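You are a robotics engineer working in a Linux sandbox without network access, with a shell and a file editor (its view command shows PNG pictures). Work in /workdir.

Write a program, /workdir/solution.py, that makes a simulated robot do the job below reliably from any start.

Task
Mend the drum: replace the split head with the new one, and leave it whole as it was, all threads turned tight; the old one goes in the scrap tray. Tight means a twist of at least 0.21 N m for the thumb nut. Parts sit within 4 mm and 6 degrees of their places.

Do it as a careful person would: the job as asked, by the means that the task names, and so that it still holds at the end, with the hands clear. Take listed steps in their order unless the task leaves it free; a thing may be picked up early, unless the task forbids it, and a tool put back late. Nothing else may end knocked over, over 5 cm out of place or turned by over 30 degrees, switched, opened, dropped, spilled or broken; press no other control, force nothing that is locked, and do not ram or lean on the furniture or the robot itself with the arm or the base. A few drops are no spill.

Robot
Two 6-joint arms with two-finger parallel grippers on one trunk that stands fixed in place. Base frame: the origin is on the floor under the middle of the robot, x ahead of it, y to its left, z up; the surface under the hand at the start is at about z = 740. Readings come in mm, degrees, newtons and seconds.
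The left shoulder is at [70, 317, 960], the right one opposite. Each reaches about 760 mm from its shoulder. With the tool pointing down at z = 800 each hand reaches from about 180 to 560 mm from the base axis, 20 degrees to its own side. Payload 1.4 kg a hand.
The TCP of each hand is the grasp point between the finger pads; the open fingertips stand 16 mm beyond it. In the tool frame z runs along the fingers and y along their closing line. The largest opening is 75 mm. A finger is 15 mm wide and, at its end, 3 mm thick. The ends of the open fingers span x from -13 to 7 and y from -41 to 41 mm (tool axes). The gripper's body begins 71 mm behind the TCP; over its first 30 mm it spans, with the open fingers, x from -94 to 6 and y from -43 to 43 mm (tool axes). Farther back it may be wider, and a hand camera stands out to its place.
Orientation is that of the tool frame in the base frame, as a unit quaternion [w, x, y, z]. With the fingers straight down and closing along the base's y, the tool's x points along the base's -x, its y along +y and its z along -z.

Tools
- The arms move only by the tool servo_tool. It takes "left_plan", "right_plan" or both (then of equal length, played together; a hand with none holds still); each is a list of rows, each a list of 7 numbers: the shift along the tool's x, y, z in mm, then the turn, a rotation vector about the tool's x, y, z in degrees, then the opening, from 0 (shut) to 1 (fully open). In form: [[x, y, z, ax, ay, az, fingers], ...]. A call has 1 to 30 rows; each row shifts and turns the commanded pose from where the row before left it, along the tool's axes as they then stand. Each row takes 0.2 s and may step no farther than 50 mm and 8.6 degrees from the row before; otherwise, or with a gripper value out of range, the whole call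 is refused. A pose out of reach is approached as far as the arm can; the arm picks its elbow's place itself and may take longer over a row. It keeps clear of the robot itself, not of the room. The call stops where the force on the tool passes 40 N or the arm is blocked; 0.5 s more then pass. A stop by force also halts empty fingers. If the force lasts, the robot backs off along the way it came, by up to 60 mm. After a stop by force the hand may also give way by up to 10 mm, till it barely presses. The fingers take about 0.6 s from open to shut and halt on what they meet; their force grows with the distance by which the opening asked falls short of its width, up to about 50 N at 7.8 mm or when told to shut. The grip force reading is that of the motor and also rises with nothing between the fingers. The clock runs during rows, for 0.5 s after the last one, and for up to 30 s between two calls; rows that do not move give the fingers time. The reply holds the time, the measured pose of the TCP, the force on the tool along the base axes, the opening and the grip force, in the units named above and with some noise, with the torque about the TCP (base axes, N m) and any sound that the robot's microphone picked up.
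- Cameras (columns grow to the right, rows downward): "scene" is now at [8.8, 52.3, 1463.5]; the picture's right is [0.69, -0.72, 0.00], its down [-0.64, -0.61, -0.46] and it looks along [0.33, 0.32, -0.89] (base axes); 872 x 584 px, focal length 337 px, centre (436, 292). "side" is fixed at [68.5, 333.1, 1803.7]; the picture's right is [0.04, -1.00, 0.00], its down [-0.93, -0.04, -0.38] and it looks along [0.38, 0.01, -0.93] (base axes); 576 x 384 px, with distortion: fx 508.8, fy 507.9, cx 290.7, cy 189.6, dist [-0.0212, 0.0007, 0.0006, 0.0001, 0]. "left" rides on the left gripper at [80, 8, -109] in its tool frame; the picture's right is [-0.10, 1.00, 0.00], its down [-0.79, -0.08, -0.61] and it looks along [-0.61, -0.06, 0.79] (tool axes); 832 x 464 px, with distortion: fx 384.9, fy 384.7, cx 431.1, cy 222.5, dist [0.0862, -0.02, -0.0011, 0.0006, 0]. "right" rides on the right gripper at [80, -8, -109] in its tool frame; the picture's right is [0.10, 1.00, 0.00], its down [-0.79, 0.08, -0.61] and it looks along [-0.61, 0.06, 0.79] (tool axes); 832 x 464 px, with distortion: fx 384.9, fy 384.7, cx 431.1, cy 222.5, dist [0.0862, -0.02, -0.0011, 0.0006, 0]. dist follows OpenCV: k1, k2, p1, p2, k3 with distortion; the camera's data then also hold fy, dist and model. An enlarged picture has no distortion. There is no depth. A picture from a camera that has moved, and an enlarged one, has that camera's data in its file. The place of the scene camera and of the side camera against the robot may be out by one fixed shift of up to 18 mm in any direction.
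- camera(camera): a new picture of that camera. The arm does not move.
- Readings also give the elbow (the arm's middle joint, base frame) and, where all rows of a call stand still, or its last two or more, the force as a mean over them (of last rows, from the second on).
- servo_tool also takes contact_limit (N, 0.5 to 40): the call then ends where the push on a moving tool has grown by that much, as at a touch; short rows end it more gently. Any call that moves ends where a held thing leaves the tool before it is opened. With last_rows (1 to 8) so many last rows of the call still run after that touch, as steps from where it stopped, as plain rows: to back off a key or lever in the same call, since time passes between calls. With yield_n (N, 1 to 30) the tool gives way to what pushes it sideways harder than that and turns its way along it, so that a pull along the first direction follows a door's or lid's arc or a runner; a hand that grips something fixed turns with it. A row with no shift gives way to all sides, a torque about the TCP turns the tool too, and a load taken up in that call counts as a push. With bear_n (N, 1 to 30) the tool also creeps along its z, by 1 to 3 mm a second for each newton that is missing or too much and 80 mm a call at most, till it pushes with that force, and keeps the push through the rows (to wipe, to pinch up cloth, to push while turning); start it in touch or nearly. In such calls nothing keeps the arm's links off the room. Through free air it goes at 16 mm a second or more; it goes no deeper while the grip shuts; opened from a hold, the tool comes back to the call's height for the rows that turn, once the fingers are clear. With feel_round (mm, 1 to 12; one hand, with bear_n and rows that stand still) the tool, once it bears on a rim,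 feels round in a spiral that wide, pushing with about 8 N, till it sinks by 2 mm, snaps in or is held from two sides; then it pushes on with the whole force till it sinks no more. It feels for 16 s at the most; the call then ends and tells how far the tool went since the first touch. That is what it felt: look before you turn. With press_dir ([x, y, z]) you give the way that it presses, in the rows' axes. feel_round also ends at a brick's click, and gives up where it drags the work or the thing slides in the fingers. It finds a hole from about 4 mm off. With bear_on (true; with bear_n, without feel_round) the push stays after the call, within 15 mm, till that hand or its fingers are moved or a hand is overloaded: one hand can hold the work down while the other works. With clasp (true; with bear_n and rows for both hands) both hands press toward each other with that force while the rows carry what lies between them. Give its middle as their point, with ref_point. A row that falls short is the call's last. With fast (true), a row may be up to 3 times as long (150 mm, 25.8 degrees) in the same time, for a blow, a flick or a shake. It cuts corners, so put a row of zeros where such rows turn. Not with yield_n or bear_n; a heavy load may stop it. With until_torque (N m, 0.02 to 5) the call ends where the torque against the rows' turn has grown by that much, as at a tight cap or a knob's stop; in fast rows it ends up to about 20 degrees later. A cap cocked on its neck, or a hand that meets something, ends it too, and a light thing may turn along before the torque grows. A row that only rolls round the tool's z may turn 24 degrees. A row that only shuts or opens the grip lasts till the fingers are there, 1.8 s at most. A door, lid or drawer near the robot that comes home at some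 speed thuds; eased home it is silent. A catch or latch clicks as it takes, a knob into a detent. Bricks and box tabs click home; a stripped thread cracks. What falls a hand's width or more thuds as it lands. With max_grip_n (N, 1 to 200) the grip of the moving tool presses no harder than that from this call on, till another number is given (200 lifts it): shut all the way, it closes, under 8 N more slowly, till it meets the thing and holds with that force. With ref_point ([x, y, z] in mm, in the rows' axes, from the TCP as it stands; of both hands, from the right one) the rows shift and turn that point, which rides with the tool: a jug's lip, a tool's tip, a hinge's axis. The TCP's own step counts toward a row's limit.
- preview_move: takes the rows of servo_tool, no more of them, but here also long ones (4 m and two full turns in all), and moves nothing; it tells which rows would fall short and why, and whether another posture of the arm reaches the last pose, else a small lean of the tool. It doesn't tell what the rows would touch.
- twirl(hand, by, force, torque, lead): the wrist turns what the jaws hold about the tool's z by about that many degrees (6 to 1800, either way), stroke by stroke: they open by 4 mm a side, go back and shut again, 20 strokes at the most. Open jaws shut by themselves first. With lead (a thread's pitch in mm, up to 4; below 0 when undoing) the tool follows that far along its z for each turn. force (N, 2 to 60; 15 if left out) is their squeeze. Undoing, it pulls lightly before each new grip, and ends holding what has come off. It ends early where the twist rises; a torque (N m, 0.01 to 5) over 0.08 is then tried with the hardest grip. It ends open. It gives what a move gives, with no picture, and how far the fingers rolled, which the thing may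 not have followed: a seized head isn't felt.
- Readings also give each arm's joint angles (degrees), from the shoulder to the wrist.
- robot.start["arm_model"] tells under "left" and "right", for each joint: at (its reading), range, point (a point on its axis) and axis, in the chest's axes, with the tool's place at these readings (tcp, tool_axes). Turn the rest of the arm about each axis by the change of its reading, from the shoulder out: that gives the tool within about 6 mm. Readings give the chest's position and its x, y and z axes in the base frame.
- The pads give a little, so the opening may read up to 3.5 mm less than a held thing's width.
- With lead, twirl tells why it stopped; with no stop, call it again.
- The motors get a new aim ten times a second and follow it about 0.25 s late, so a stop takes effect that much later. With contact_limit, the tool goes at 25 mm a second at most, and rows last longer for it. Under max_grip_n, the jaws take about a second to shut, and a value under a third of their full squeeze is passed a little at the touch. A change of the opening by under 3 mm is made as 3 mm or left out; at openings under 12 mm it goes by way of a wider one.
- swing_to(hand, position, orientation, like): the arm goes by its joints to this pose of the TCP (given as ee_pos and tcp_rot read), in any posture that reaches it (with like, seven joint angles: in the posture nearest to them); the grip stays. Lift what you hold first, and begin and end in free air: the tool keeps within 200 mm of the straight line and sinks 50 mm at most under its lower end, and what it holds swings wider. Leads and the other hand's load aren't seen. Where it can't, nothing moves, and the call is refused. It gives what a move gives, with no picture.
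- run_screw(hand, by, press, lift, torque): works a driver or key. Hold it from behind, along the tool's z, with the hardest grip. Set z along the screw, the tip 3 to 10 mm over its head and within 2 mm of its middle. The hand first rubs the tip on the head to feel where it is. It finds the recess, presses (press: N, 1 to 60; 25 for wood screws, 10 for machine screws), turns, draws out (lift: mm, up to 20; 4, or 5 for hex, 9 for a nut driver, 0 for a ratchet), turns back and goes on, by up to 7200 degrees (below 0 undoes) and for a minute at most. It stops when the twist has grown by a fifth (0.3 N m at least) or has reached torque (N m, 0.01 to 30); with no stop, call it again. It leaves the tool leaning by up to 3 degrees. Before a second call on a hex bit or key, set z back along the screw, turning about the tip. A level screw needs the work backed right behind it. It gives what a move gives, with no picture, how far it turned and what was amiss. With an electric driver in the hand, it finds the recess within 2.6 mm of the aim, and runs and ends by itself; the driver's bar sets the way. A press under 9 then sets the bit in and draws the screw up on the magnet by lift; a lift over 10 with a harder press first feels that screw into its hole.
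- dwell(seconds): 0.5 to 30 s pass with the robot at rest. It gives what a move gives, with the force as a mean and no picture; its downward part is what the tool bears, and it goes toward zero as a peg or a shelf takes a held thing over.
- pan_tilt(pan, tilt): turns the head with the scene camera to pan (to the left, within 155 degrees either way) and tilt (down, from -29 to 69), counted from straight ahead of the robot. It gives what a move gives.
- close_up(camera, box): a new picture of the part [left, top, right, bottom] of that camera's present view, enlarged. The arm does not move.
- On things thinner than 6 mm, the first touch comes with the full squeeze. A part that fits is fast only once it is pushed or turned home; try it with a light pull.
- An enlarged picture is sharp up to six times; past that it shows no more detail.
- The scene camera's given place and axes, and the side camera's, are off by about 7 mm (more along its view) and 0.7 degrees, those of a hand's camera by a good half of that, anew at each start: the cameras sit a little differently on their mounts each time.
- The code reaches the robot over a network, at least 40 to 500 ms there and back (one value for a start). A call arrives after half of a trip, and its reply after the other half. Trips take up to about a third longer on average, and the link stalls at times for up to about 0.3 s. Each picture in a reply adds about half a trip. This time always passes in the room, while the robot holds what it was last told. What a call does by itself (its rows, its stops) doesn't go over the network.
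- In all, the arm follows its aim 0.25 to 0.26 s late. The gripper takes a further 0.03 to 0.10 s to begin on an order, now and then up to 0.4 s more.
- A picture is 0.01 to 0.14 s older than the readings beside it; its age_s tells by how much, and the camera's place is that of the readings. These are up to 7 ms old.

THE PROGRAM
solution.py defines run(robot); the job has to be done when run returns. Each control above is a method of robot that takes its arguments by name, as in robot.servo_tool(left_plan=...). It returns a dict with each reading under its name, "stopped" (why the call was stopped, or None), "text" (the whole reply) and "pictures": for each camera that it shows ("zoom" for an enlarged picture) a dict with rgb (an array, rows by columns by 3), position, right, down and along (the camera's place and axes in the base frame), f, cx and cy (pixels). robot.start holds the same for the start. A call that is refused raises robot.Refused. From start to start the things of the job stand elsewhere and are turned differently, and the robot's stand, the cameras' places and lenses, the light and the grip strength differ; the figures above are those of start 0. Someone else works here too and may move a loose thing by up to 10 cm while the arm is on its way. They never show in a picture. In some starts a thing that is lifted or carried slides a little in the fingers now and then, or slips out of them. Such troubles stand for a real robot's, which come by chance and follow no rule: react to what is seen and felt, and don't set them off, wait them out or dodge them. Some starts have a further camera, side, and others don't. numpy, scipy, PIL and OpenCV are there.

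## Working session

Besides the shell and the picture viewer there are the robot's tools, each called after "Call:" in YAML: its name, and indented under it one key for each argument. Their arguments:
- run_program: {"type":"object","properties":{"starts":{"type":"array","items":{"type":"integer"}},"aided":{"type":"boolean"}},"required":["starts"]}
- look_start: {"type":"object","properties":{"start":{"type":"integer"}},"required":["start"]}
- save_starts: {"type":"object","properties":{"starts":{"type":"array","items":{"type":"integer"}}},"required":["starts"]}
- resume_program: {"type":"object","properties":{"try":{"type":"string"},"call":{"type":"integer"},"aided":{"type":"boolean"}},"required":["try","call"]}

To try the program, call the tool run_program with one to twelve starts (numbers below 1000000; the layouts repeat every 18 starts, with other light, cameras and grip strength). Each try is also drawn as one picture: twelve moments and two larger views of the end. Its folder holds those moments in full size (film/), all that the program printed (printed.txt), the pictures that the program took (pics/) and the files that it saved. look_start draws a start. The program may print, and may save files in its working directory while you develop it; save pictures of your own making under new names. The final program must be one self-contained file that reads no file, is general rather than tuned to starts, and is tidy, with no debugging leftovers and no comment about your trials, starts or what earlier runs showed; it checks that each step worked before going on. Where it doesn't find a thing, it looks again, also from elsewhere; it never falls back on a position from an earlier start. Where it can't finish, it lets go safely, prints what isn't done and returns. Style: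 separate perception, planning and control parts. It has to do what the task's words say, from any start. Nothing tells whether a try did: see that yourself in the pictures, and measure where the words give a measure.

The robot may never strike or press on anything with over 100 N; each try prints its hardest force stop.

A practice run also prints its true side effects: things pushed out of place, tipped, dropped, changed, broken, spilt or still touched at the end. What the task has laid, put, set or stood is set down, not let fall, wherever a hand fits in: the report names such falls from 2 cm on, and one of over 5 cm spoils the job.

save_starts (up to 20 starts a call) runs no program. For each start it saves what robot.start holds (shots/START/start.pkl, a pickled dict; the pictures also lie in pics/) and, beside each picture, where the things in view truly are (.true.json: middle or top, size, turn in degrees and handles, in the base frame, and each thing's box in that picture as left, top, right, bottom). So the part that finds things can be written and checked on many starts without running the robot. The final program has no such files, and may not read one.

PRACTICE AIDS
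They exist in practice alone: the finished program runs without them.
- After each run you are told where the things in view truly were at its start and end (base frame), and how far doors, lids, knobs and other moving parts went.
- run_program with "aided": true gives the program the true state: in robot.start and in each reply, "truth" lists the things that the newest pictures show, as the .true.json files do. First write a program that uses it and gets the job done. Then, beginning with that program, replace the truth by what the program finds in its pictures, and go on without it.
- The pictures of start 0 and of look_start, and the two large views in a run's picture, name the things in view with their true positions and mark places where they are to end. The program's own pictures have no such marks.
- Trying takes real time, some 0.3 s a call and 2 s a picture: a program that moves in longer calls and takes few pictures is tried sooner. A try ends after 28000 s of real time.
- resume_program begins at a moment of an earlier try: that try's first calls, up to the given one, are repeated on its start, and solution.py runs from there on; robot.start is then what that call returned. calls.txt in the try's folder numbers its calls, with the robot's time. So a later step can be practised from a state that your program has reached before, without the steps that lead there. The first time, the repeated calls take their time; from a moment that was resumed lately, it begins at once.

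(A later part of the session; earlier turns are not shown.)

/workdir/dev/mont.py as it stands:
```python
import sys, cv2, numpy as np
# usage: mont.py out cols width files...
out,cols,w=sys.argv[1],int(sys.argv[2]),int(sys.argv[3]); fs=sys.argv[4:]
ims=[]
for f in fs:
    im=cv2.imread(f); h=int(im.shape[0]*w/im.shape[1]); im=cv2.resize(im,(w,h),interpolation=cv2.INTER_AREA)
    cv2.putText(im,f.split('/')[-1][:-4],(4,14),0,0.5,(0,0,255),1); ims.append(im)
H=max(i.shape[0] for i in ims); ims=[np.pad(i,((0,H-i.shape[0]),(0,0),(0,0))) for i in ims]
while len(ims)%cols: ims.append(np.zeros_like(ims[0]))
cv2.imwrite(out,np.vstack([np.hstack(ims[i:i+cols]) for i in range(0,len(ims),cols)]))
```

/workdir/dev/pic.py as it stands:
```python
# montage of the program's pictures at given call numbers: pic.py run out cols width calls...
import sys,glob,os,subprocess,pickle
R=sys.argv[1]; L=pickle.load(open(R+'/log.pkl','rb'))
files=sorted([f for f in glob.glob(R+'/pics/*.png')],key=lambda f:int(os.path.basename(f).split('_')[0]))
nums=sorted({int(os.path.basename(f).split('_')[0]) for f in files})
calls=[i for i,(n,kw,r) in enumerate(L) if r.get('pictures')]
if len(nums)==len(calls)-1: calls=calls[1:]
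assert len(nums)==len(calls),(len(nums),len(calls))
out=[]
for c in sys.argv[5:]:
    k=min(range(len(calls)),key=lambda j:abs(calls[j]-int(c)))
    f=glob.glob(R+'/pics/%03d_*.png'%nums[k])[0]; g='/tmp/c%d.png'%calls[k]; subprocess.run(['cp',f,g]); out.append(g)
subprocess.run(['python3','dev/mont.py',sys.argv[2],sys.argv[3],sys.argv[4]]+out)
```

```bash
cd /workdir && cat dev/track.py dev/calls.py; python3 dev/track.py runs/023_start44 "new head" 500 540 | head -30; python3 dev/calls.py runs/023_start44 508 520 | cut -c1-170;  python3 dev/track.py runs/023_start36 "new head" 458 520 | head -30; sed -n '/fitted new head 478/,$p' runs/023_start36/notes.txt | grep -v "route\|core\|travel" | cut -c1-200 | head -40
```

```text
# list changes in the true state of things over the calls of a run
import pickle,sys,numpy as np
L=pickle.load(open(sys.argv[1]+'/log.pkl','rb')); want=sys.argv[2]; lo=int(sys.argv[3]) if len(sys.argv)>3 else 0; hi=int(sys.argv[4]) if len(sys.argv)>4 else 9999
known=[]
for i,(n,kw,r) in enumerate(L):
    t=r.get('truth'); t=t['things'] if isinstance(t,dict) else t
    if not r.get('pictures'): continue
    for x in t or []:
        if want in x['name'] and 'centre' in x:
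            c=np.array(x['centre'])
            if not any(np.linalg.norm(c-k)<4 and abs(x['tilt']-tl)<5 for k,tl in known):
                known.append((c,x['tilt']))
                if lo<=i<=hi: print(i,n,x['name'],c,x['yaw'],x['tilt'])
import pickle,sys,numpy as np
np.set_printoptions(precision=1,suppress=True,linewidth=200)
L=pickle.load(open(sys.argv[1]+'/log.pkl','rb'))
for i in range(int(sys.argv[2]),int(sys.argv[3])+1):
    n,kw,r=L[i]
    if n!='servo_tool': print(i,n,{k:v for k,v in kw.items()}); continue
    s='left' if 'left_plan' in kw else 'right'; rows=np.array(kw[s+'_plan'])
    print(i,s,len(rows),'open %.1f'%(rows[-1,6]*75),{k:v for k,v in kw.items() if 'plan' not in k},'t',r['t'],'pos',r[s+'_ee_pos'],'F',r[s+'_force'],'M',r[s+'_torque'],'w',r[s+'_grip_width'],'gf',r[s+'_grip_force'],[l for l in r['text'].split('\n') if not l.startswith(('left','right','t:','chest','head pan'))])
    if len(sys.argv)>4: print(rows)
502 camera new head [413. -10. 870.] 144.0 15
506 camera new head [409.  -2. 845.] 143.0 15
520 close_up new head [411.  -3. 817.] 143.0 7
508 close_up {'camera': 'scene', 'box': [365, 212, 504, 351]}
509 left 6 open 0.0 {} t 943.1 pos [422.4, 88.6, 853.1] F [-3.8, -0.8, 1.3] M [0.14, 0.0, -0.03] w 15.4 gf 50.7 []
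510 left 4 open 0.0 {} t 944.5 pos [421.8, 92.6, 853.4] F [-4.7, -2.5, 1.2] M [0.09, 0.0, 0.03] w 15.4 gf 50.7 []
511 left 1 open 24.0 {} t 945.9 pos [421.0, 92.3, 853.2] F [-0.5, -0.7, -0.3] M [-0.02, 0.0, 0.01] w 23.5 gf 0.3 []
512 left 1 open 34.0 {} t 946.9 pos [420.3, 92.7, 853.4] F [-2.7, -1.0, 0.1] M [-0.01, 0.01, -0.03] w 33.6 gf 0.3 []
513 left 6 open 34.0 {} t 948.7 pos [421.0, 85.3, 841.9] F [2.0, 0.5, -0.2] M [-0.03, 0.04, -0.06] w 33.6 gf 0.5 []
514 left 6 open 34.0 {} t 950.5 pos [422.2, 95.2, 842.2] F [-3.1, -2.2, 0.7] M [0.05, -0.01, 0.02] w 33.6 gf 0.1 []
515 left 9 open 34.0 {} t 952.9 pos [424.6, 96.8, 819.5] F [-3.5, -1.4, 1.6] M [0.08, 0.03, -0.01] w 33.6 gf 0.1 []
516 left 6 open 34.0 {} t 954.7 pos [425.4, 118.9, 825.0] F [-3.1, -2.7, 1.7] M [-0.08, 0.0, 0.01] w 33.6 gf 0.1 []
517 left 5 open 34.0 {} t 956.3 pos [427.2, 124.6, 862.1] F [5.6, 1.5, -2.3] M [-0.01, -0.02, 0.0] w 33.6 gf 0.0 []
518 swing_to {'hand': 'left', 'position': [428.5048809479821, 124.66070223315961, 862.6982176180431], 'like': [2.5, 55.4, 0.0, 81.8, 57.9, 13.6, -15.3], 'orientation': [-
519 left 20 open 34.0 {} t 961.7 pos [119.2, 517.6, 1042.5] F [1.9, 2.2, 2.4] M [0.01, -0.03, 0.0] w 33.6 gf 0.1 []
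520 close_up {'camera': 'scene', 'box': [365, 217, 504, 356]}
460 camera new head [396. 361. 887.] -74.0 13
464 camera new head [394. 361. 862.] -74.0 13
478 close_up new head [394. 355. 816.] -72.0 6
490 camera new head [390. 362. 845.] -71.0 11
494 camera new head [387. 354. 858.] -71.0 11
498 camera new head [392. 356. 837.] -71.0 11
513 close_up new head [384. 363. 818.] -66.0 8
 fitted new head 478 sup 0.52 n 330 [ 6.11  1.45  7.44 -1.11  5.97 -0.  ]
HEAD drum right -90 99 10 99 10 t 821.6
 look drum r 0.4 # 482 sup 0.30 n 250 sur 3 d [-2.6  1.8  1.   0.2] est [399.2 348.9] 46.0 true [390, 349, 783] -89 0
 look drum r 6 # 482 sup 0.30 n 250 sur 1 d [-2.7  2.   0.9  0.3] est [399.2 348.9] 46.0 true [390, 349, 783] -89 0
 look drum r 40 # 482 sup 0.30 n 250 sur 1 d [-2.8  2.1  0.8  0.3] est [399.2 348.9] 46.0 true [390, 349, 783] -89 0
 look drum r 0.4 # 484 sup 0.29 n 280 sur 0 d [-0.3  0.4 -0.2  0.2] est [398.7 348.6] 46.0 true [390, 349, 783] -89 0
 look drum r 6 # 484 sup 0.29 n 280 sur 0 d [-0.3  0.6 -0.3  0.3] est [398.7 348.6] 46.0 true [390, 349, 783] -89 0
   enter miss [ 0.68 -2.57 -1.62] [-3.1 -5.   3. ]
 held new head # 490 sup 0.55 n 99 moved [2.1 1.  4.3 1.9 0.  0.6] tilt 9.3 w 7.0 est [396.1 364.4 847.1] true [390, 362, 845] -71 11
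 look drum s 0.4 # 491 sup 0.72 n 159 sur 0 d [1.  0.2 0.2 0.1] est [398.7 348.5] 46.1 true [390, 349, 783] -89 0
 held new head # 494 sup 0.55 n 98 moved [-0.   0.   0.1  0.  -0.  -0. ] tilt 9.0 w 7.0 est [396.6 354.5 860.5] true [387, 354, 858] -71 11
 look drum r 0.4 # 495 sup 0.63 n 71 sur 2 d [ 1.6 -2.   0.4  0.4] est [399.2 349.4] 46.1 true [390, 349, 783] -89 0
 look drum s 0.4 # 496 sup 0.75 n 157 sur 0 d [-0.1  0.2  0.1 -0.1] est [399.5 349.4] 46.3 true [390, 349, 783] -89 0
 sight new head # 496 sup 0.45 n 312 moved [-3.1  0.3 -0.5 -0.1  1.7  0. ] rel [ -4.5   1.4 112.1] yaw 53.2 tilt 10.7 true [387, 354, 858] -71 11 true [390, 349, 783] -89 0
 held new head # 498 sup 0.57 n 100 moved [-1.1  1.7  4.3  1.7 -0.  -0. ] tilt 8.9 w 7.0 est [397.4 358.2 837.7] true [392, 356, 837] -71 11
 look drum r 0.4 # 499 sup 0.75 n 52 sur 0 d [ 0.3 -0.7 -0.2 -0.2] est [399.3 349.4] 46.2 true [390, 349, 783] -89 0
 look drum s 0.4 # 500 sup 0.70 n 184 sur 0 d [-0.2  0.2  0.1  0. ] est [399.6 349.4] 46.1 true [390, 349, 783] -89 0
 sight new head # 500 sup 0.49 n 314 moved [-3.8 -2.1 -0.7 -0.2  2.2 -0. ] rel [ 0.3  4.5 90.2] yaw 53.0 tilt 11.1 true [392, 356, 837] -71 11 true [390, 349, 783] -89 0
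 look drum s 0.4 # 513 sup 0.31 n 568 sur 1 d [0.6 0.3 0.2 0.3] est [399.3 349.4] 46.1 true [391, 350, 783] -88 0
 look drum s 6 # 513 sup 0.31 n 568 sur 1 d [0.6 0.3 0.2 0.3] est [399.3 349.4] 46.1 true [391, 350, 783] -88 0
 look drum s 40 # 513 sup 0.31 n 568 sur 1 d [0.6 0.3 0.2 0.3] est [399.3 349.4] 46.1 true [391, 350, 783] -88 0
 fitted new head 513 sup 0.56 n 335 [ 4.13 12.35  9.34 -7.62  2.94  0.  ]
MISHAP # 513 sits_well < fit_new_head | the new head is not seen on its seat
 look drum s 0.4 # 516 sup 0.62 n 228 sur 0 d [0.1 0.1 0.2 0. ] est [399.4 350. ] 46.4 true [391, 350, 783] -88 0
 look tray s 0.4 # 518 sup 0.56 n 359 sur 5 d [ 0.2 -0.2 -1.1  0.2] est [461.7  55.8] -1.9 
 look first nut s 0.4 # 520 sup 0.76 n 115 sur 13 d [-4.  -1.7  0.5  0. ] est [544.5 389. ] 103.8 true [538, 385, 758] -58 0
 look second nut s 0.4 # 521 sup 0.78 n 110 sur 7 d [-1.6  2.5  0.3  0.1] est [541.9 296. ] 175.4 true [536, 292, 758] -78 0
 look third nut s 0.4 # 523 sup 0.72 n 94 sur 3 d [ 1.4 -1.6  0.3  0.1] est [350.1 222.1] 119.9 true [343, 222, 758] 137 0
 look fourth nut s 0.4 # 525 sup 0.76 n 106 sur 2 d [-1.5 -1.1  0.   0. ] est [507.9 224.3] -115.2 true [500, 224, 758] 170 0
 look hoop s 0.4 # 527 sup 0.45 n 568 sur 8 d [ 1.1 -2.9 -0.5 -0.3] est [354.2 572.4] -2.2 true [346, 570, 752] -137 0
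 look old head s 0.4 # 529 sup 0.58 n 361 sur 2 d [-0.2 -0.2  0.6 -0. ] est [478.3  85.9] -0.0 true [471, 83, 752] -136 0
 look drum s 0.4 # 531 sup 0.62 n 228 sur 0 d [ 0.  -0.   0.1 -0. ] est [398.8 351.2] 46.3 true [391, 350, 783] -88 0
 fitted new head 531 sup 0.56 n 335 [ 4.16 12.34  9.22 -7.64  2.93 -0.  ]
 fallen new head # 532 sup 0.63 n 335 sur 0 est [390.3 362.  821.6] tilt 8 toward 113 true [384, 363, 818] -66 8
 fallen new head # 533 sup 0.56 n 335 sur 0 est [391.5 363.  819.3] tilt 8 toward 114 true [384, 363, 818] -66 8
 fallen new head # 537 sup 0.34 n 157 sur 1 est [353.6 383.8 782.6] tilt 28 toward 46 true [384, 363, 818] -66 8
 fallen new head # 538 sup 0.29 n 169 sur 0 est [351.4 544.7 744.2] tilt 1 toward -179 true [384, 363, 818] -66 8
 fallen new head # 541 sup 0.52 n 94 sur 0 est [407.5 388.6 801.9] tilt 9 toward 122 true [384, 363, 818] -66 8
 fallen new head # 542 sup 0.33 n 112 sur 1 est [388.9 416.1 791.3] tilt 6 toward 112 true [384, 363, 818] -66 8
   anchor moved [ 0.06  0.14 -0.53  0.43 -0.1   0.02]
```

```bash
cd /workdir && for s in 36 39 41 42 43 44 46 47 49 53; do echo "== $s $(grep 'HEAD rest' runs/023_start$s/notes.txt)"; sed -n '/CHECKPOINT 4/,/CHECKPOINT 5/p' runs/023_start$s/notes.txt | grep "held new\|sight new\|fitted new" | head -6| cut -c1-170 | sed 's/ new head//'; done; sed -n '/^class Head/,/^class /p' src/20_shapes.py
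```

```text
== 36 HEAD rest left 90 72 22 60 14 t 745.6
 held # 455 sup 0.41 n 158 moved [-5.6 -9.8  7.2  2.2 -0.   1.6] tilt 25.4 w 16.0 est [548.4 657.5 814.6] true [541, 664, 827] -61 21
 held # 460 sup 0.49 n 155 moved [-0.1  0.2  0.2  0.  -0.  -0.2] tilt 17.1 w 15.6 est [403.5 355.  873.4] true [396, 361, 887] -74 13
 sight # 462 sup 0.00 n 0 moved [0. 0. 0. 0. 0. 0.] rel [  5.    5.5 126.6] yaw 14.7 tilt 17.0 true [396, 361, 887] -74 13 true [390, 349, 783] -89 0
 held # 464 sup 0.49 n 157 moved [-0.1  0.   0.1  0.  -0.  -0.1] tilt 16.9 w 15.6 est [402.3 356.3 849.2] true [394, 361, 862] -74 13
 sight # 466 sup 0.00 n 0 moved [0. 0. 0. 0. 0. 0.] rel [  2.6   5.7 101.5] yaw 14.7 tilt 16.9 true [394, 361, 862] -74 13 true [390, 349, 783] -89 0
 fitted 478 sup 0.52 n 330 [ 6.11  1.45  7.44 -1.11  5.97 -0.  ]
== 39 HEAD rest left -90 -63 10 -96 14 t 916.0
 held # 499 sup 0.46 n 79 moved [-0.1 -0.2  0.3  0.8 -0.   0.1] tilt 9.5 w 15.7 est [686.2  97.3 826.7] true [688, 91, 824] -117 10
 held # 504 sup 0.54 n 158 moved [-0.7  7.9  2.3  0.4 -0.  -0.1] tilt 13.4 w 15.7 est [422.5  -1.2 864.7] true [427, -4, 872] -150 14
 sight # 506 sup 0.59 n 317 moved [-2.1  4.4  5.4 -0.4  1.2  0. ] rel [  7.5  -5.7 123.2] yaw 168.9 tilt 14.5 true [427, -4, 872] -150 14 true [420, 3, 783] -130
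 held # 508 sup 0.54 n 163 moved [-0.5  6.8  0.9  1.2 -0.   0.4] tilt 13.2 w 15.7 est [421.2  -0.7 843.7] true [419, -5, 850] -150 14
 sight # 510 sup 0.60 n 324 moved [-1.  -0.6  5.4 -0.4  1.3  0. ] rel [  0.2  -6.2 101.5] yaw 168.6 tilt 14.4 true [419, -5, 850] -150 14 true [420, 3, 783] -130
 fitted 522 sup 0.60 n 360 [-1.17  0.03  0.46  0.12  0.    0.  ]
== 41 HEAD rest left -90 -63 10 -99 14 t 951.8
 held # 459 sup 0.45 n 100 moved [-0.4  0.1 -0.2 -0.5 -0.   0.5] tilt 10.9 w 15.5 est [694.    8.2 823.9] true [682, 10, 823] -157 10
 held # 464 sup 0.57 n 99 moved [-0.6  0.1 -0.3 -0.1 -0.   0.2] tilt 15.1 w 15.5 est [356.4 -74.8 872.5] true [349, -68, 873] 168 15
 sight # 466 sup 0.61 n 314 moved [-3.7 -0.3 -0.5 -0.7 -0.1  0. ] rel [  2.8  -0.4 125.8] yaw -101.4 tilt 14.9 true [349, -67, 873] 168 15 true [346, -65, 783] -
 held # 468 sup 0.49 n 97 moved [-0.  -0.5 -0.1  0.1 -0.   0.1] tilt 14.8 w 15.2 est [354.3 -75.4 849.1] true [346, -73, 849] 167 15
 sight # 470 sup 0.61 n 325 moved [-0.1 -0.3 -0.3 -0.3  0.2  0. ] rel [ -0.6  -5.5 101.4] yaw -101.6 tilt 14.9 true [346, -73, 848] 167 15 true [346, -65, 783] -
 fitted 482 sup 0.57 n 359 [-0.39 -0.2   0.67  0.01  0.05 -0.  ]
== 42 HEAD rest left -90 -54 10 -102 14 t 970.1
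 held # 492 sup 0.60 n 99 moved [-2.2  0.6 -5.7 -1.4 -0.   0.4] tilt 12.4 w 15.0 est [684.1 114.3 821.4] true [684, 113, 820] -111 11
 held # 497 sup 0.58 n 99 moved [ 0.6  0.   0.5 -0.1  0.   0. ] tilt 16.4 w 15.0 est [410.4 -70.9 872.4] true [415, -65, 873] -159 16
 sight # 499 sup 0.60 n 315 moved [-5.  -6.  -0.8  0.5 -0.6 -0. ] rel [ -2.4   2.1 124.7] yaw -102.5 tilt 15.9 true [415, -65, 873] -159 16 true [419, -65, 783] 
 held # 501 sup 0.53 n 95 moved [-0.2 -1.  -0.4 -0.5 -0.  -0.5] tilt 16.1 w 14.8 est [410.9 -70.  849.6] true [418, -73, 849] -159 16
 sight # 503 sup 0.61 n 318 moved [ 0.5 -0.6  0.   0.4 -0.3  0. ] rel [ -0.9  -5.9 101.5] yaw -102.9 tilt 15.8 true [418, -73, 849] -159 16 true [419, -65, 783] 
 fitted 515 sup 0.60 n 360 [-1.35 -0.22  0.57 -0.02  0.13 -0.  ]
== 43 HEAD rest right 90 27 22 69 14 t 1002.9
 held # 504 sup 0.59 n 110 moved [ 2.5  0.1  4.  -1.4  0.   0.1] tilt 22.4 w 15.9 est [754.1 113.4 821.5] true [751, 115, 819] -94 23
 held # 509 sup 0.45 n 110 moved [ 0.3 -0.   0.2  0.5  0.  -0.1] tilt 13.7 w 15.8 est [419.5  13.2 870.2] true [418, 14, 871] -54 13
 sight # 511 sup 0.55 n 299 moved [-0.8  0.9  0.   0.1 -0.1  0. ] rel [  0.    4.  123.2] yaw -24.2 tilt 13.5 true [418, 14, 871] -54 14 true [417, 8, 783] -132 
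 held # 513 sup 0.53 n 108 moved [ 0.1  0.1  0.1  0.4  0.  -0.1] tilt 13.6 w 15.8 est [419.1  14.3 845.6] true [419, 15, 846] -53 13
 sight # 515 sup 0.57 n 303 moved [-0.3  0.   0.5  0.1 -0.2  0. ] rel [ 0.9  4.4 98.5] yaw -23.7 tilt 13.5 true [419, 15, 846] -53 13 true [417, 8, 783] -132 0
 fitted 527 sup 0.58 n 360 [1.13 0.33 1.15 0.03 0.03 0.  ]
== 44 HEAD rest left -90 -33 22 -96 14 t 898.6
 held # 497 sup 0.49 n 157 moved [-1.5  8.   1.   2.3 -0.   0.6] tilt 20.7 w 15.7 est [633.2 113.6 825.7] true [647, 99, 828] -152 22
 held # 502 sup 0.49 n 153 moved [-0.1  0.   0.2  0.2 -0.  -0.3] tilt 12.5 w 15.7 est [409.    4.5 866.2] true [413, -10, 870] 144 15
 sight # 504 sup 0.53 n 339 moved [ 9.5 -1.4  4.9 -0.1  2.1  0. ] rel [ -0.1 -15.2 121.6] yaw -99.9 tilt 14.5 true [413, -10, 870] 144 15 true [414, 7, 783] -130
 held # 506 sup 0.47 n 114 moved [ 1.5 -0.1  2.2 -1.7  0.   0.1] tilt 16.4 w 15.4 est [402.9   3.4 841.4] true [409, -2, 845] 143 15
 sight # 508 sup 0.51 n 343 moved [-0.1  0.9  1.1  0.3 -1.4 -0. ] rel [-4.  -6.6 94.9] yaw -100.9 tilt 15.1 true [409, -2, 845] 143 15 true [414, 7, 783] -130 0
 fitted 520 sup 0.57 n 360 [-3.86 -8.22  9.04  6.7  -2.05  0.  ]
== 46 HEAD rest left -90 -51 10 -69 10 t 931.8
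 held # 532 sup 0.48 n 72 moved [0.  0.  0.5 0.5 0.  0.1] tilt 10.0 w 15.6 est [702.9 198.7 823.1] true [698, 210, 821] -156 10
 held # 537 sup 0.53 n 71 moved [ 0.2 -0.   0.5  0.   0.   0. ] tilt 10.1 w 15.6 est [423.4 -13.  865.8] true [422, -2, 866] -174 10
 sight # 539 sup 0.61 n 298 moved [-1.1  2.7 -0.1 -0.4  0.4 -0. ] rel [  1.8  -3.2 118.7] yaw -157.2 tilt 10.5 true [422, -2, 866] -174 10 true [419, 2, 783] -13
 held # 541 sup 0.47 n 101 moved [-0.7  1.1  0.8 -2.4 -0.  -0.2] tilt 12.7 w 15.6 est [428.  -12.8 837.1] true [423, -4, 841] -174 10
 sight # 543 sup 0.57 n 301 moved [ 0.4  0.6  1.7  0.6 -2.4 -0. ] rel [ 4.3 -5.2 91.1] yaw -157.4 tilt 10.3 true [423, -4, 841] -174 10 true [419, 2, 783] -136 0
 fitted 555 sup 0.60 n 360 [0.38 0.63 0.64 0.05 0.01 0.  ]
== 47 HEAD rest left -90 -24 14 -75 10 t 1058.2
 held # 528 sup 0.50 n 110 moved [-0.8  0.6 -0.1  0.  -0.  -0. ] tilt 15.3 w 15.6 est [682.8 167.2 823.6] true [694, 163, 822] -107 15
 held # 533 sup 0.46 n 111 moved [-0.2 -0.   0.4  0.  -0.   0. ] tilt 10.5 w 15.6 est [424.2   4.5 869.9] true [432, 1, 870] -158 10
 sight # 535 sup 0.58 n 307 moved [ 5.  -3.3  0.5  0.5 -0.2  0. ] rel [ -1.3  -8.6 121.6] yaw -68.1 tilt 10.2 true [432, 1, 870] -158 10 true [433, 11, 783] -142
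 held # 537 sup 0.58 n 109 moved [ 0.  -0.2  0.2 -0.4  0.  -0.2] tilt 10.3 w 15.6 est [427.8   2.1 843.2] true [435, 2, 844] -158 10
 sight # 539 sup 0.58 n 311 moved [ 1.5 -1.3  0.4  0.2 -0.3  0. ] rel [ 1.6 -7.6 95.5] yaw -67.9 tilt 10.0 true [435, 2, 844] -158 10 true [433, 11, 783] -142 0
 fitted 551 sup 0.59 n 360 [-1.17 -0.28  0.77  0.02  0.03 -0.  ]
== 49 HEAD rest left -90 -51 10 -72 10 t 932.6
 held # 508 sup 0.53 n 157 moved [-0.9  7.7  0.5  1.7 -0.   0.8] tilt 9.0 w 15.8 est [723.6 197.1 816.2] true [721, 194, 820] -140 11
 held # 513 sup 0.53 n 153 moved [-0.1  0.1 -0.   0.1 -0.  -0.1] tilt 8.8 w 15.8 est [423.1  -3.  862.5] true [423, -3, 868] -161 11
 sight # 515 sup 0.58 n 300 moved [ 1.3  1.2  4.4 -0.6  1.8  0. ] rel [  1.8  -5.3 119.2] yaw -157.6 tilt 10.6 true [423, -3, 868] -161 11 true [421, 3, 783] -13
 held # 517 sup 0.50 n 78 moved [-0.  -0.6  0.2 -1.4 -0.  -0. ] tilt 11.7 w 15.5 est [425.9  -5.5 843.2] true [423, -4, 845] -161 10
 sight # 519 sup 0.58 n 303 moved [-0.  -0.3  0.7  0.  -1.2 -0. ] rel [ 1.4 -6.3 96.4] yaw -158.0 tilt 10.4 true [423, -4, 845] -161 10 true [421, 3, 783] -139 0
 fitted 531 sup 0.58 n 359 [-0.63 -0.18  0.83  0.13  0.09  0.  ]
== 53 HEAD rest left -90 -60 10 -102 10 t 937.0
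 held # 459 sup 0.53 n 99 moved [-0.3 -0.5 -0.4 -0.6 -0.   0.6] tilt 10.8 w 14.8 est [689.2  36.6 824.4] true [684, 50, 821] -103 11
 held # 464 sup 0.55 n 100 moved [-0.4  0.  -0.2 -0.1 -0.   0. ] tilt 11.2 w 14.8 est [ 377.  -111.2  869.1] true [383, -92, 868] -144 12
 sight # 466 sup 0.59 n 323 moved [-11.   -7.4  -1.8  -0.1   0.7   0. ] rel [ -0.9   9.3 120.6] yaw -103.9 tilt 12.0 true [383, -92, 868] -144 12 true [384, -99,
 held # 468 sup 0.53 n 95 moved [ 0.2  0.4 -0.  -0.1  0.   0. ] tilt 11.7 w 14.8 est [ 375.1 -111.6  845. ] true [383, -106, 844] -145 12
 sight # 470 sup 0.57 n 323 moved [-0.   0.2  0.1  0.1  0.1  0. ] rel [-0.6 -4.6 97.1] yaw -104.5 tilt 11.8 true [383, -106, 844] -145 12 true [384, -99, 783] -1
 fitted 482 sup 0.59 n 360 [-1.16  0.39  1.24  0.08  0.13  0.  ]
class Head:
    """Drum head: a film over a ring; the origin is the middle of the ring's underside."""

    radius, height, rim = HEAD_RADIUS, HEAD_HEIGHT, circle(HEAD_RADIUS, 0, 25)[:, :3]
    tilts, spins = RING_TILTS, (0,)
    likely, sure = 0.3, 0.35

    def __init__(self):
        self.rows = np.vstack([circle(78.9, HEAD_HEIGHT, dark=(1, -1), tag=FILM),
                               circle(HEAD_RADIUS, 8, 4, tag=RING), circle(HEAD_RADIUS, 0, 4, tag=RING)])

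    def edges(self, eye):
        return self.rows

    def hides(self, P, eye):
        return behind_cylinder(P, eye, 78.4, 1, HEAD_HEIGHT - 0.3) | behind_cylinder(P, eye, 84, 0.3, 7.7)


class Shell:
```

```bash
cd /workdir && python3 dev/mont.py view/a.png 2 800 runs/023_start36/o0455h.jpg runs/023_start44/o0497h.jpg runs/023_start36/o0490h.jpg runs/023_start44/o0520f.jpg
```

```text
(no output)
```

View /workdir/view/a.png

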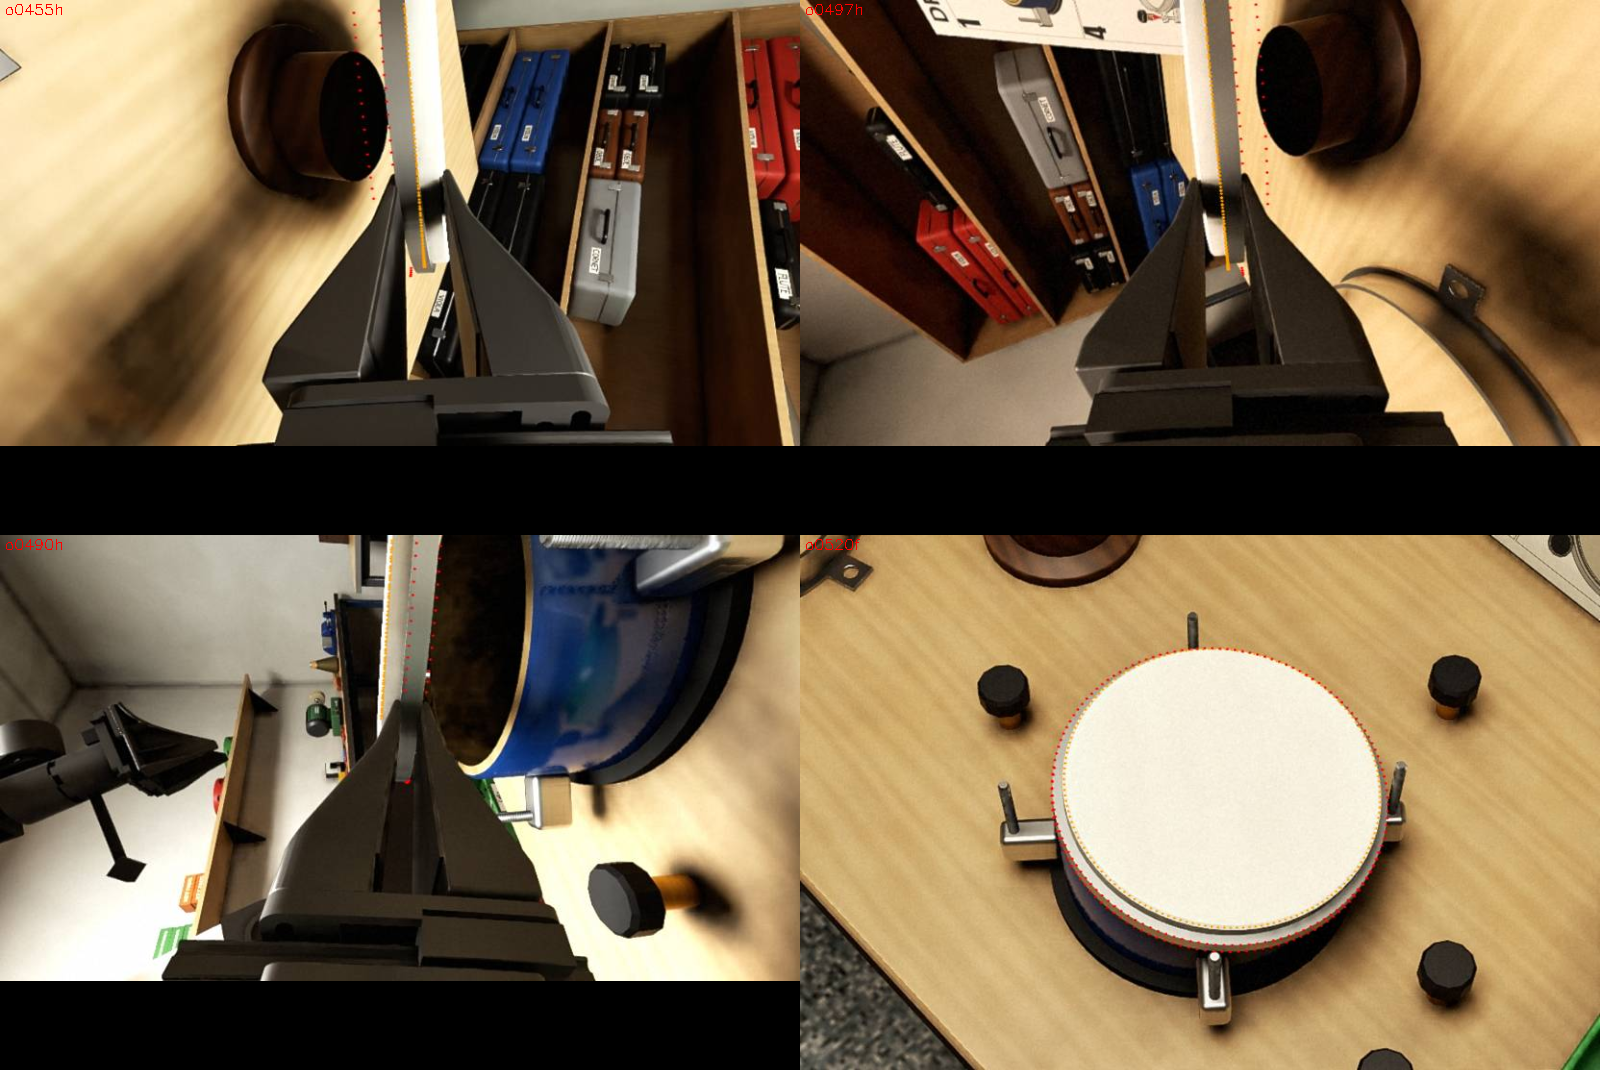

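```bash
cd /workdir && python3 dev/track.py runs/023_start50 "drum shell" | head; python3 dev/track.py runs/023_start50 "hoop" | head -12; sed -n '/CHECKPOINT 2/,$p' runs/023_start50/notes.txt | grep -v "route\|core" | cut -c1-200 | head -36
```

```text
0 start small drum shell [417.   7. 783.] -135.0 0
130 camera small drum shell [418.  11. 783.] -132.0 0
415 camera small drum shell [421.   4. 783.] -136.0 0
461 camera small drum shell [741. 223. 783.] -56.0 0
0 start drum hoop [417.   7. 821.] -135.0 0
130 camera drum hoop [419.  11. 821.] -132.0 0
395 camera drum hoop [421.   6. 821.] -134.0 0
458 camera drum hoop [416.   8. 848.] -137.0 2
461 camera drum hoop [668. 316. 816.] -49.0 17
465 camera drum hoop [610. 307. 794.] -42.0 26
528 camera drum hoop [602. 302. 821.] -37.0 24
532 camera drum hoop [606.  94. 761.] 158.0 3
536 camera drum hoop [612.  90. 752.] 155.0 0
CHECKPOINT 2 449 take the hoop off t 835.0 real 1666
  hoop options [(17, 'l', array([688., 354.])), (54, 'r', array([ 340., -582.])), (56, 'r', array([ 340., -582.])), (61, 'r', array([ 340., -582.]))]
   travel r miss [ 0.17  0.44 -0.15  0.1  -0.2   0.33] fr [0.18 0.71 0.62 0.52 0.41 0.36] sag [ 0.   -0.06  0.02 -0.08 -0.01  0.04]
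   travel l miss [ 0.01 -0.1  -0.1   0.02  0.03  0.1 ] fr [0.21 0.71 0.66 0.4  0.4  0.28] sag [ 0.03  0.06 -0.17  0.   -0.01  0.01]
 look drum l 0.4 # 455 sup 0.36 n 372 sur 2 d [ 1.3  1.1  0.1 -1. ] est [420.4   2.7] -0.8 true [422, 3, 783] -136 0
   settle miss [ 0.24 -1.27  0.02] lead [0 0 0]
 held hoop # 458 sup 0.39 n 207 moved [ 0.9 -0.1 -0.2  0.4 -0.5  0.5] tilt 1.2 w 3.1 est [416.8   8.8 848. ] true [416, 8, 848] -137 2
   travel l miss [ 0.44  2.43  0.68 -4.04  4.73 -2.83] fr [0.15 0.71 0.85 0.52 0.49 0.19] sag [ 0.07  0.06 -0.16 -0.09  0.05 -0.05]
 held hoop # 461 sup 0.30 n 215 moved [ 7.4 -1.   2.4  7.3  7.  -3. ] tilt 14.2 w 5.9 est [674.6 324.3 805.1] true [668, 316, 816] -49 17
   lower 6.0 miss [ -5.37 -17.77  38.32] F [-8.1 -0.9 16. ]
 look hoop l 0.4 # 465 sup 0.14 n 252 sur 11 d [-11.8  -6.7   0.6  -0.5] est [678.5 329.7] 95.8 true [610, 307, 794] -42 26
 look hoop l 6 # 465 sup 0.16 n 253 sur 9 d [-13.1  -6.9   1.2  10.4] est [678.5 329.7] 95.8 true [610, 307, 794] -42 26
MISHAP # 465 confirm < set_down < remove_hoop | the hoop is not seen where it was
   anchor moved [ 0.12 -0.47  1.39 -1.09 -0.07 -0.02]
   travel l miss [ 0.33  0.36 -0.26 -0.54 -0.07  0.38] fr [0.2  0.65 0.81 0.44 0.5  0.25] sag [ 0.1   0.09 -0.19 -0.14  0.04 -0.01]
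 look drum s 0.4 # 471 sup 0.00 n 586 sur 0 d [-0.1  0.2 -0.   0. ] est [420.9   3. ] -1.0 
 look drum s 6 # 471 sup 0.02 n 586 sur 32 d [ 13.7 -36.6   0.3   2.6] est [420.9   3. ] -1.0 
 look drum s 40 # 471 sup 0.07 n 580 sur 4 d [-31.7 -72.6   0.   11.4] est [420.9   3. ] -1.0 
 look drum s 0.4 # 472 sup 0.02 n 587 sur 11 d [  4.6 -10.8   0.1  -0.7] est [420.9   3. ] -1.0 
 look drum s 6 # 472 sup 0.05 n 586 sur 37 d [ 17.8 -38.5   0.3   0.2] est [420.9   3. ] -1.0 
 look drum s 40 # 472 sup 0.24 n 566 sur 41 d [-141.2  196.1   -0.   -34.1] est [420.9   3. ] -1.0 
   travel l miss [-0.09 -0.39  1.19 -0.47  0.04 -0.05] fr [0.21 0.59 0.72 0.51 0.51 0.26] sag [ 0.09  0.05 -0.13 -0.19  0.05 -0.02]
 look drum l 0.4 # 475 sup 0.01 n 462 sur 3 d [ 1.4 -5.7  0.4  0.3] est [420.9   3. ] -1.0 
 look drum l 6 # 475 sup 0.04 n 432 sur 33 d [ 11.3 -38.6   0.6   1.5] est [420.9   3. ] -1.0 
 look drum l 40 # 475 sup 0.20 n 492 sur 40 d [ 172.3 -178.8   -0.1   19.1] est [420.9   3. ] -1.0 
   travel l miss [-0.05 -0.25  0.64 -0.29 -0.28  0.03] fr [0.22 0.56 0.63 0.47 0.47 0.25] sag [ 0.09  0.03 -0.07 -0.22  0.02 -0.01]
 look drum l 0.4 # 478 sup 0.01 n 449 sur 20 d [ -1.5 -16.3   0.2  -0.8] est [420.9   3. ] -1.0 
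 look drum l 6 # 478 sup 0.04 n 449 sur 28 d [  3.1 -36.2   0.2   4.1] est [420.9   3. ] -1.0 
 look drum l 40 # 478 sup 0.18 n 306 sur 62 d [ 74.2 303.    0.2  20. ] est [420.9   3. ] -1.0 
   travel l miss [-0.06 -0.32 -0.04  0.41  0.14  0.11] fr [0.21 0.6  0.62 0.41 0.45 0.27] sag [ 0.08 -0.   -0.07 -0.18  0.03 -0.  ]
 look drum l 0.4 # 481 sup 0.04 n 446 sur 5 d [-6.6  3.2 -0.3 -1. ] est [420.9   3. ] -1.0 true [741, 223, 783] -56 0
 look drum l 6 # 481 sup 0.06 n 489 sur 22 d [ 25.8 -18.8   0.2   5.2] est [420.9   3. ] -1.0 true [741, 223, 783] -56 0
 look drum l 40 # 481 sup 0.15 n 489 sur 18 d [ -54.9 -144.3    0.    26.5] est [420.9   3. ] -1.0 true [741, 223, 783] -56 0
   travel l miss [ 0.25  0.1  -0.3   0.62 -0.37  0.07] fr [0.25 0.59 0.57 0.32 0.39 0.26] sag [ 0.11  0.01 -0.1  -0.12 -0.    0.  ]
   travel r miss [-0.14  0.21 -0.24  0.39 -0.03 -0.39] fr [0.16 0.74 0.58 0.46 0.42 0.3 ] sag [-0.01 -0.04 -0.01 -0.04 -0.01 -0.  ]
 look drum r 0.4 # 486 sup 0.04 n 451 sur 37 d [16.1 -8.   0.6 -5.8] est [420.9   3. ] -1.0 
```

```bash
cd /workdir && python3 dev/track.py runs/023_start38 "hoop" | head -32; grep -n "NUT\|MISHAP" runs/023_start38/notes.txt; awk '/^NUT 3/{f=1} f' runs/023_start38/notes.txt | grep -v "route\|core" | cut -c1-190 | sed -n 1,75p
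```

```text
0 start drum hoop [488.  64. 821.] -45.0 0
489 camera drum hoop [401.  44. 821.] 13.0 0
49:NUT 0 left 36 -69 21 t 69.3
194:NUT 1 left 0 -123 87 t 361.8
267:NUT 2 left 0 -141 69 t 524.2
367:NUT 3 right 16 -57 113 t 716.0
448:MISHAP # 492 stroke < lift_off < take_off < remove_nuts | the fourth nut is not between the fingers
NUT 3 right 16 -57 113 t 716.0
   travel r miss [-0.01 -0.45  0.65 -0.39 -0.09 -0.15] fr [0.23 0.85 0.83 0.56 0.43 0.35] sag [ 0.02  0.05 -0.16  0.04 -0.01 -0.02]
 look drum r 0.4 # 402 sup 0.48 n 656 sur 5 d [ 3.2 -3.2  0.1 -0.8] est [482.1  68.4] -0.1 true [488, 64, 783] -45 0
 look drum r 0.4 # 405 sup 0.48 n 668 sur 2 d [ 0.9  1.  -0.1 -0.7] est [482.4  68. ] -0.2 true [488, 64, 783] -45 0
 look drum r 0.4 # 408 sup 0.43 n 306 sur 2 d [-0.2 -2.1  0.  -0.3] est [482.8  68.4] 0.1 true [488, 64, 783] -45 0
   settle miss [ 2.6  -2.18  3.43] lead [0. 0. 0.]
   settle miss [-1.61  1.43 -4.08] lead [-1.3   1.09 -1.72]
   settle miss [ 0.2  -1.39  3.11] lead [-0.49  0.38  0.32]
   stroke 24.4 -> 0.07  homing [ 0. -0.] end miss [ 2.39 -0.25  1.95] w 27.8 Mz -0.14 F [6.9 5.3 1.2]
 look drum s 0.4 # 413 sup 0.47 n 810 sur 3 d [ 2.4 -4.   0.2 -0.5] est [482.4  68.4] -0.1 true [488, 64, 783] -45 0
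   stroke 145.4 -> 0.47  homing [ 0. -0.] end miss [ 0.46 -0.26  2.19] w 27.8 Mz -0.08 F [-7.9 -3.8 -0.3]
 look drum r 0.4 # 417 sup 0.45 n 302 sur 0 d [-0.3 -0.8  0.1  0.2] est [483.4  66.5] -0.5 true [488, 64, 783] -45 0
   settle miss [ 2.24 -0.6   4.37] lead [-0.6   1.07 -1.23]
   settle miss [-1.3   0.05 -0.85] lead [-1.72  1.38 -3.41]
   stroke 169.9 -> 0.94  homing [ 0. -0.] end miss [ 1.88 -0.3  -0.52] w 28.0 Mz -0.08 F [-7.9 -4.3 -0.8]
 look drum r 0.4 # 423 sup 0.44 n 309 sur 1 d [ 1.4 -1.1  0.  -0.4] est [482.7  66.9] -0.2 true [488, 64, 783] -45 0
   settle miss [ 1.19  0.08 -0.3 ] lead [-1.07  1.35 -2.99]
   stroke 169.3 -> 1.41  homing [ 0. -0.] end miss [ 0.44 -0.62 -0.16] w 27.8 Mz -0.08 F [-1.  -0.9  0.7]
 look drum r 0.4 # 428 sup 0.43 n 310 sur 1 d [ 0.5 -1.5  0.  -0. ] est [483.   67.2] -0.4 true [488, 64, 783] -45 0
   settle miss [-2.1   0.76 -1.52] lead [-1.66  1.31 -2.84]
   stroke 169.8 -> 1.89  homing [ 0. -0.] end miss [ 2.7  -0.6   0.16] w 28.0 Mz -0.07 F [-1.2 -1.2  1.7]
 look drum r 0.4 # 433 sup 0.44 n 309 sur 1 d [ 1.6 -2.  -0.  -0.3] est [482.7  67.3] -0.2 true [488, 64, 783] -45 0
   settle miss [-0.95 -0.71  1.75] lead [-0.61  0.94 -2.08]
   stroke 169.4 -> 2.36  homing [ 0. -0.] end miss [ 2.49 -0.43 -0.77] w 27.8 Mz -0.05 F [-0.1  0.3  0.4]
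 look drum r 0.4 # 438 sup 0.44 n 310 sur 1 d [ 1.2 -1.3 -0.  -0.4] est [482.8  66.9] -0.1 true [488, 64, 783] -45 0
   settle miss [ 0.15 -1.18  1.6 ] lead [-0.13  1.29 -2.96]
   stroke 169.9 -> 2.83  homing [ 0. -0.] end miss [ 1.45 -0.72 -0.24] w 27.8 Mz -0.04 F [1.  0.4 0.3]
 look drum r 0.4 # 443 sup 0.44 n 311 sur 1 d [ 1.4 -2.   0.3 -0. ] est [482.6  67.3] -0.0 true [488, 64, 783] -45 0
   settle miss [ 0.32  0.26 -1.28] lead [-0.21  1.88 -3.76]
   stroke 169.3 -> 3.30  homing [ 0. -0.] end miss [ 0.87  0.01 -0.46] w 27.8 Mz -0.07 F [-5.7 -2.5 -0.2]
 look drum r 0.4 # 448 sup 0.43 n 315 sur 1 d [ 1.4 -2.   0.  -0.5] est [483.   66.9] -0.1 true [488, 63, 783] -45 0
   settle miss [0.16 0.86 0.08] lead [-0.37  1.75 -3.11]
   stroke 169.8 -> 3.77  homing [ 0. -0.] end miss [ 0.74 -0.22  0.57] w 27.8 Mz -0.09 F [-11.7  -4.3  -3.3]
 look drum r 0.4 # 453 sup 0.44 n 320 sur 1 d [ 1.2 -1.7 -0.1 -0.5] est [483.   66.5] -0.2 true [488, 63, 783] -45 0
   settle miss [ 0.07 -0.06 -0.21] lead [-0.45  1.32 -3.15]
   stroke 169.7 -> 4.24  homing [ 0. -0.] end miss [ 0.66 -0.3   0.58] w 28.0 Mz -0.08 F [-6.5 -3.  -1.9]
 look drum r 0.4 # 458 sup 0.44 n 318 sur 1 d [ 1.1 -1.7 -0.  -0.1] est [482.9  66.5] -0.3 true [488, 63, 783] -46 0
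   settle miss [-0.07 -0.26  1.47] lead [-0.48  1.35 -3.05]
   stroke 170.1 -> 4.71  homing [ 0. -0.] end miss [ 1.1  -0.11 -0.16] w 27.8 Mz -0.06 F [-10.4  -4.4  -0.8]
 look drum r 0.4 # 463 sup 0.44 n 323 sur 1 d [ 1.2 -1.5  0.1 -0.3] est [483.2  66.6] -0.3 true [488, 63, 783] -46 0
   settle miss [-0.06 -0.12  0.15] lead [-0.45  1.48 -3.78]
   stroke 170.1 -> 5.19  homing [ 0. -0.] end miss [ 0.97 -0.58  0.79] w 28.0 Mz -0.06 F [-9.7 -4.2 -2.6]
 look drum r 0.4 # 468 sup 0.44 n 329 sur 1 d [ 1.4 -2.   0.2  0. ] est [483.   66.6] -0.3 true [488, 63, 783] -45 0
   settle miss [-0.91  0.36 -2.12] lead [-0.42  1.54 -3.86]
   stroke 169.6 -> 5.66  homing [ 0. -0.] end miss [ 1.2  -0.35  1.22] w 27.8 Mz -0.08 F [-11.2  -5.   -1.8]
 look drum r 0.4 # 473 sup 0.45 n 329 sur 1 d [ 1.2 -1.6 -0.2 -0.1] est [483.   66.2] -0.2 true [488, 63, 783] -46 0
   settle miss [-0.37 -0.32 -0.02] lead [ 0.04  1.36 -2.8 ]
   stroke 170.1 -> 6.13  homing [ 0. -0.] end miss [ 0.58 -0.65 -0.4 ] w 28.0 Mz -0.03 F [2.6 2.3 2. ]
 look drum r 0.4 # 478 sup 0.45 n 335 sur 1 d [ 1.3 -2.2  0.1 -0.6] est [483.2  66.5] -0.3 true [488, 63, 783] -46 0
   settle miss [-1.7   1.73 -4.66] lead [ 0.22  1.52 -2.79]
   settle miss [ 0.36 -1.43  2.75] lead [ 1.07  0.65 -0.46]
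   stroke 170.0 -> 6.60  homing [0. 0.] end miss [ 0.81 -0.96 -1.08] w 28.0 Mz -0.03 F [-6.6 -3.5 -1. ]
 look drum r 0.4 # 484 sup 0.45 n 333 sur 2 d [ 2.2 -1.1  0.7 -0. ] est [482.8  65.9] -0.3 true [488, 63, 783] -46 0
   settle miss [ 0.62 -1.29  2.81] lead [ 0.89  1.37 -1.83]
   stroke 86.5 -> 6.84  homing [ 0. -0.] end miss [-16.35  23.68   2.46] w 28.2 Mz -0.71 F [ 4.8  9.2 -0.6]
 look drum r 0.4 # 489 sup 0.10 n 467 sur 18 d [ 4.6  7.8  2.3 -1.4] est [483.4  66.4] -0.4 true [400, 45, 783] 13 0
 look drum r 6 # 489 sup 0.31 n 414 sur 18 d [-2.1 27.5 -0.3 -0.4] est [483.4  66.4] -0.4 true [400, 45, 783] 13 0
 look drum r 40 # 489 sup 0.52 n 268 sur 10 d [-86.  -20.9  -0.7 -31.2] est [483.4  66.4] -0.4 true [400, 45, 783] 13 0
 look drum r 10 # 490 sup 0.53 n 268 sur 0 d [-0.1 -0.1 -0.2 -0.1] est [397.7  46.5] -31.5 true [400, 45, 783] 13 0
   settle miss [ 0.39 -1.04  1.  ] lead [0. 0. 0.]
   stroke 30.0 -> 6.58  homing [3.   0.11] end miss [-5.46 -3.16  0.19] w 24.2 Mz -0.03 F [-2.9 -2.1 -0.9]
MISHAP # 492 stroke < lift_off < take_off < remove_nuts | the fourth nut is not between the fingers
   travel r miss [-0.41  0.17 -0.11 -0.39  0.45 -0.49] fr [0.29 0.82 0.81 0.5  0.36 0.35] sag [-0.02  0.07 -0.17  0.01  0.04 -0.02]
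 look drum s 0.4 # 498 sup 0.44 n 926 sur 8 d [-2.3 -0.6  1.2 -0.4] est [397.7  46.6] -31.6 
 look tray s 0.4 # 500 sup 0.48 n 359 sur 3 d [ 0.3 -0.4 -1.1  0. ] est [738.  -89.6] 48.1 
 look new head s 0.4 # 502 sup 0.56 n 344 sur 0 d [ 0.  -0.   0.3  0. ] est [402.6 406.3] -0.0 true [409, 398, 779] -10 0
 look first nut s 0.4 # 504 sup 0.73 n 114 sur 0 d [-0.9 -0.4  0.  -0. ] est [643.8 149. ] -31.9 true [646, 146, 758] -72 0
 look second nut s 0.4 # 505 sup 0.76 n 108 sur 1 d [-1.   0.9  0.2  0.1] est [555.9 210.3] 162.9 true [560, 205, 758] 1 0
 look third nut s 0.4 # 507 sup 0.76 n 112 sur 2 d [ 2.2 -1.2  0.4  0.1] est [543.1 303.4] 120.6 true [548, 300, 758] -131 0
 look drum s 0.4 # 509 sup 0.43 n 922 sur 1 d [ 0.8 -1.3  0.2 -0.1] est [395.4  48.1] -32.0 
 fitted fourth nut 509 sup 0.36 n 114 [ -1.12 -21.54  -3.69 -17.21   4.96   0.  ]
 look drum s 0.4 # 510 sup 0.45 n 887 sur 1 d [ 0.8 -0.7  0.2 -0. ] est [395.5  47.7] -32.0 
 fitted fourth nut 510 sup 0.39 n 94 [ -3.17 -18.74   6.47  -5.17  12.57   0.02]
 fallen fourth nut # 511 sup 0.41 n 153 sur 0 est [ 354.  -145.8  762.4] tilt 78 toward -93 true [484, -7, 837] -128 0
 fallen fourth nut # 513 sup 0.29 n 143 sur 0 est [ 351.7 -169.5  756.8] tilt 82 toward -91 true [484, -7, 837] -128 0
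```

```bash
cd /workdir && python3 dev/calls.py runs/023_start38 484 492 | cut -c1-220; python3 dev/track.py runs/023_start38 "thumb" 470 520; python3 dev/calls.py runs/023_start50 456 461 | cut -c1-260;  python3 dev/pic.py runs/023_start38 view/a.png 2 800 484 489 490 498;  python3 dev/pic.py runs/023_start50 view/b.png 2 800 455 458 461 465
```

```text
484 camera {'camera': 'right'}
485 right 3 open 42.0 {} t 869.5 pos [483.1, -33.9, 857.4] F [-6.0, -3.5, -1.4] M [0.04, -0.01, 0.04] w 41.9 gf 0.1 []
486 right 8 open 24.0 {'fast': True} t 871.9 pos [485.1, -9.1, 862.1] F [4.8, 9.2, -0.6] M [-0.13, 0.18, -0.71] w 28.2 gf 35.9 []
487 right 3 open 42.0 {'fast': True} t 873.3 pos [480.0, -30.4, 872.3] F [-0.8, 1.6, -2.1] M [0.16, 0.03, 0.03] w 42.2 gf 0.8 []
488 right 3 open 42.0 {'fast': True} t 874.5 pos [483.2, -34.5, 876.4] F [-5.5, -4.9, -0.1] M [0.05, -0.02, 0.02] w 42.1 gf 0.1 []
489 camera {'camera': 'right'}
490 camera {'camera': 'right'}
491 right 21 open 42.0 {} t 883.0 pos [344.6, -40.5, 859.3] F [3.7, 1.6, -0.3] M [0.01, 0.0, 0.04] w 42.1 gf 0.0 []
492 right 8 open 24.0 {'fast': False} t 885.4 pos [350.9, -40.1, 860.7] F [-2.9, -2.1, -0.9] M [-0.02, 0.01, -0.03] w 24.2 gf 0.0 []
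489 camera thumb nut [484.  -7. 837.] -128.0 0
456 left 7 open 24.0 {} t 862.8 pos [476.3, 60.8, 832.6] F [-0.4, -0.5, 1.5] M [0.04, 0.04, 0.01] w 24.2 gf 0.0 []
457 left 13 open 0.0 {} t 866.2 pos [474.1, 67.1, 860.7] F [-0.5, 0.7, -4.3] M [0.04, -0.12, 0.01] w 3.1 gf 59.3 []
458 camera {'camera': 'left'}
459 swing_to {'hand': 'left', 'position': [475.3952826301727, 66.59604115798538, 861.9311651587464], 'like': [28.3, 34.9, 0.0, 87.3, 32.3, 83.2, -14.2], 'orientation': [0.2125165031587736, 0.3644825215827903, 0.9026606075420344, -0.08481187969655625]}
460 left 26 open 0.0 {} t 874.5 pos [610.6, 372.8, 803.8] F [0.7, -0.7, 6.2] M [-0.46, -0.71, -0.69] w 5.9 gf 58.6 []
461 camera {'camera': 'left'}
```

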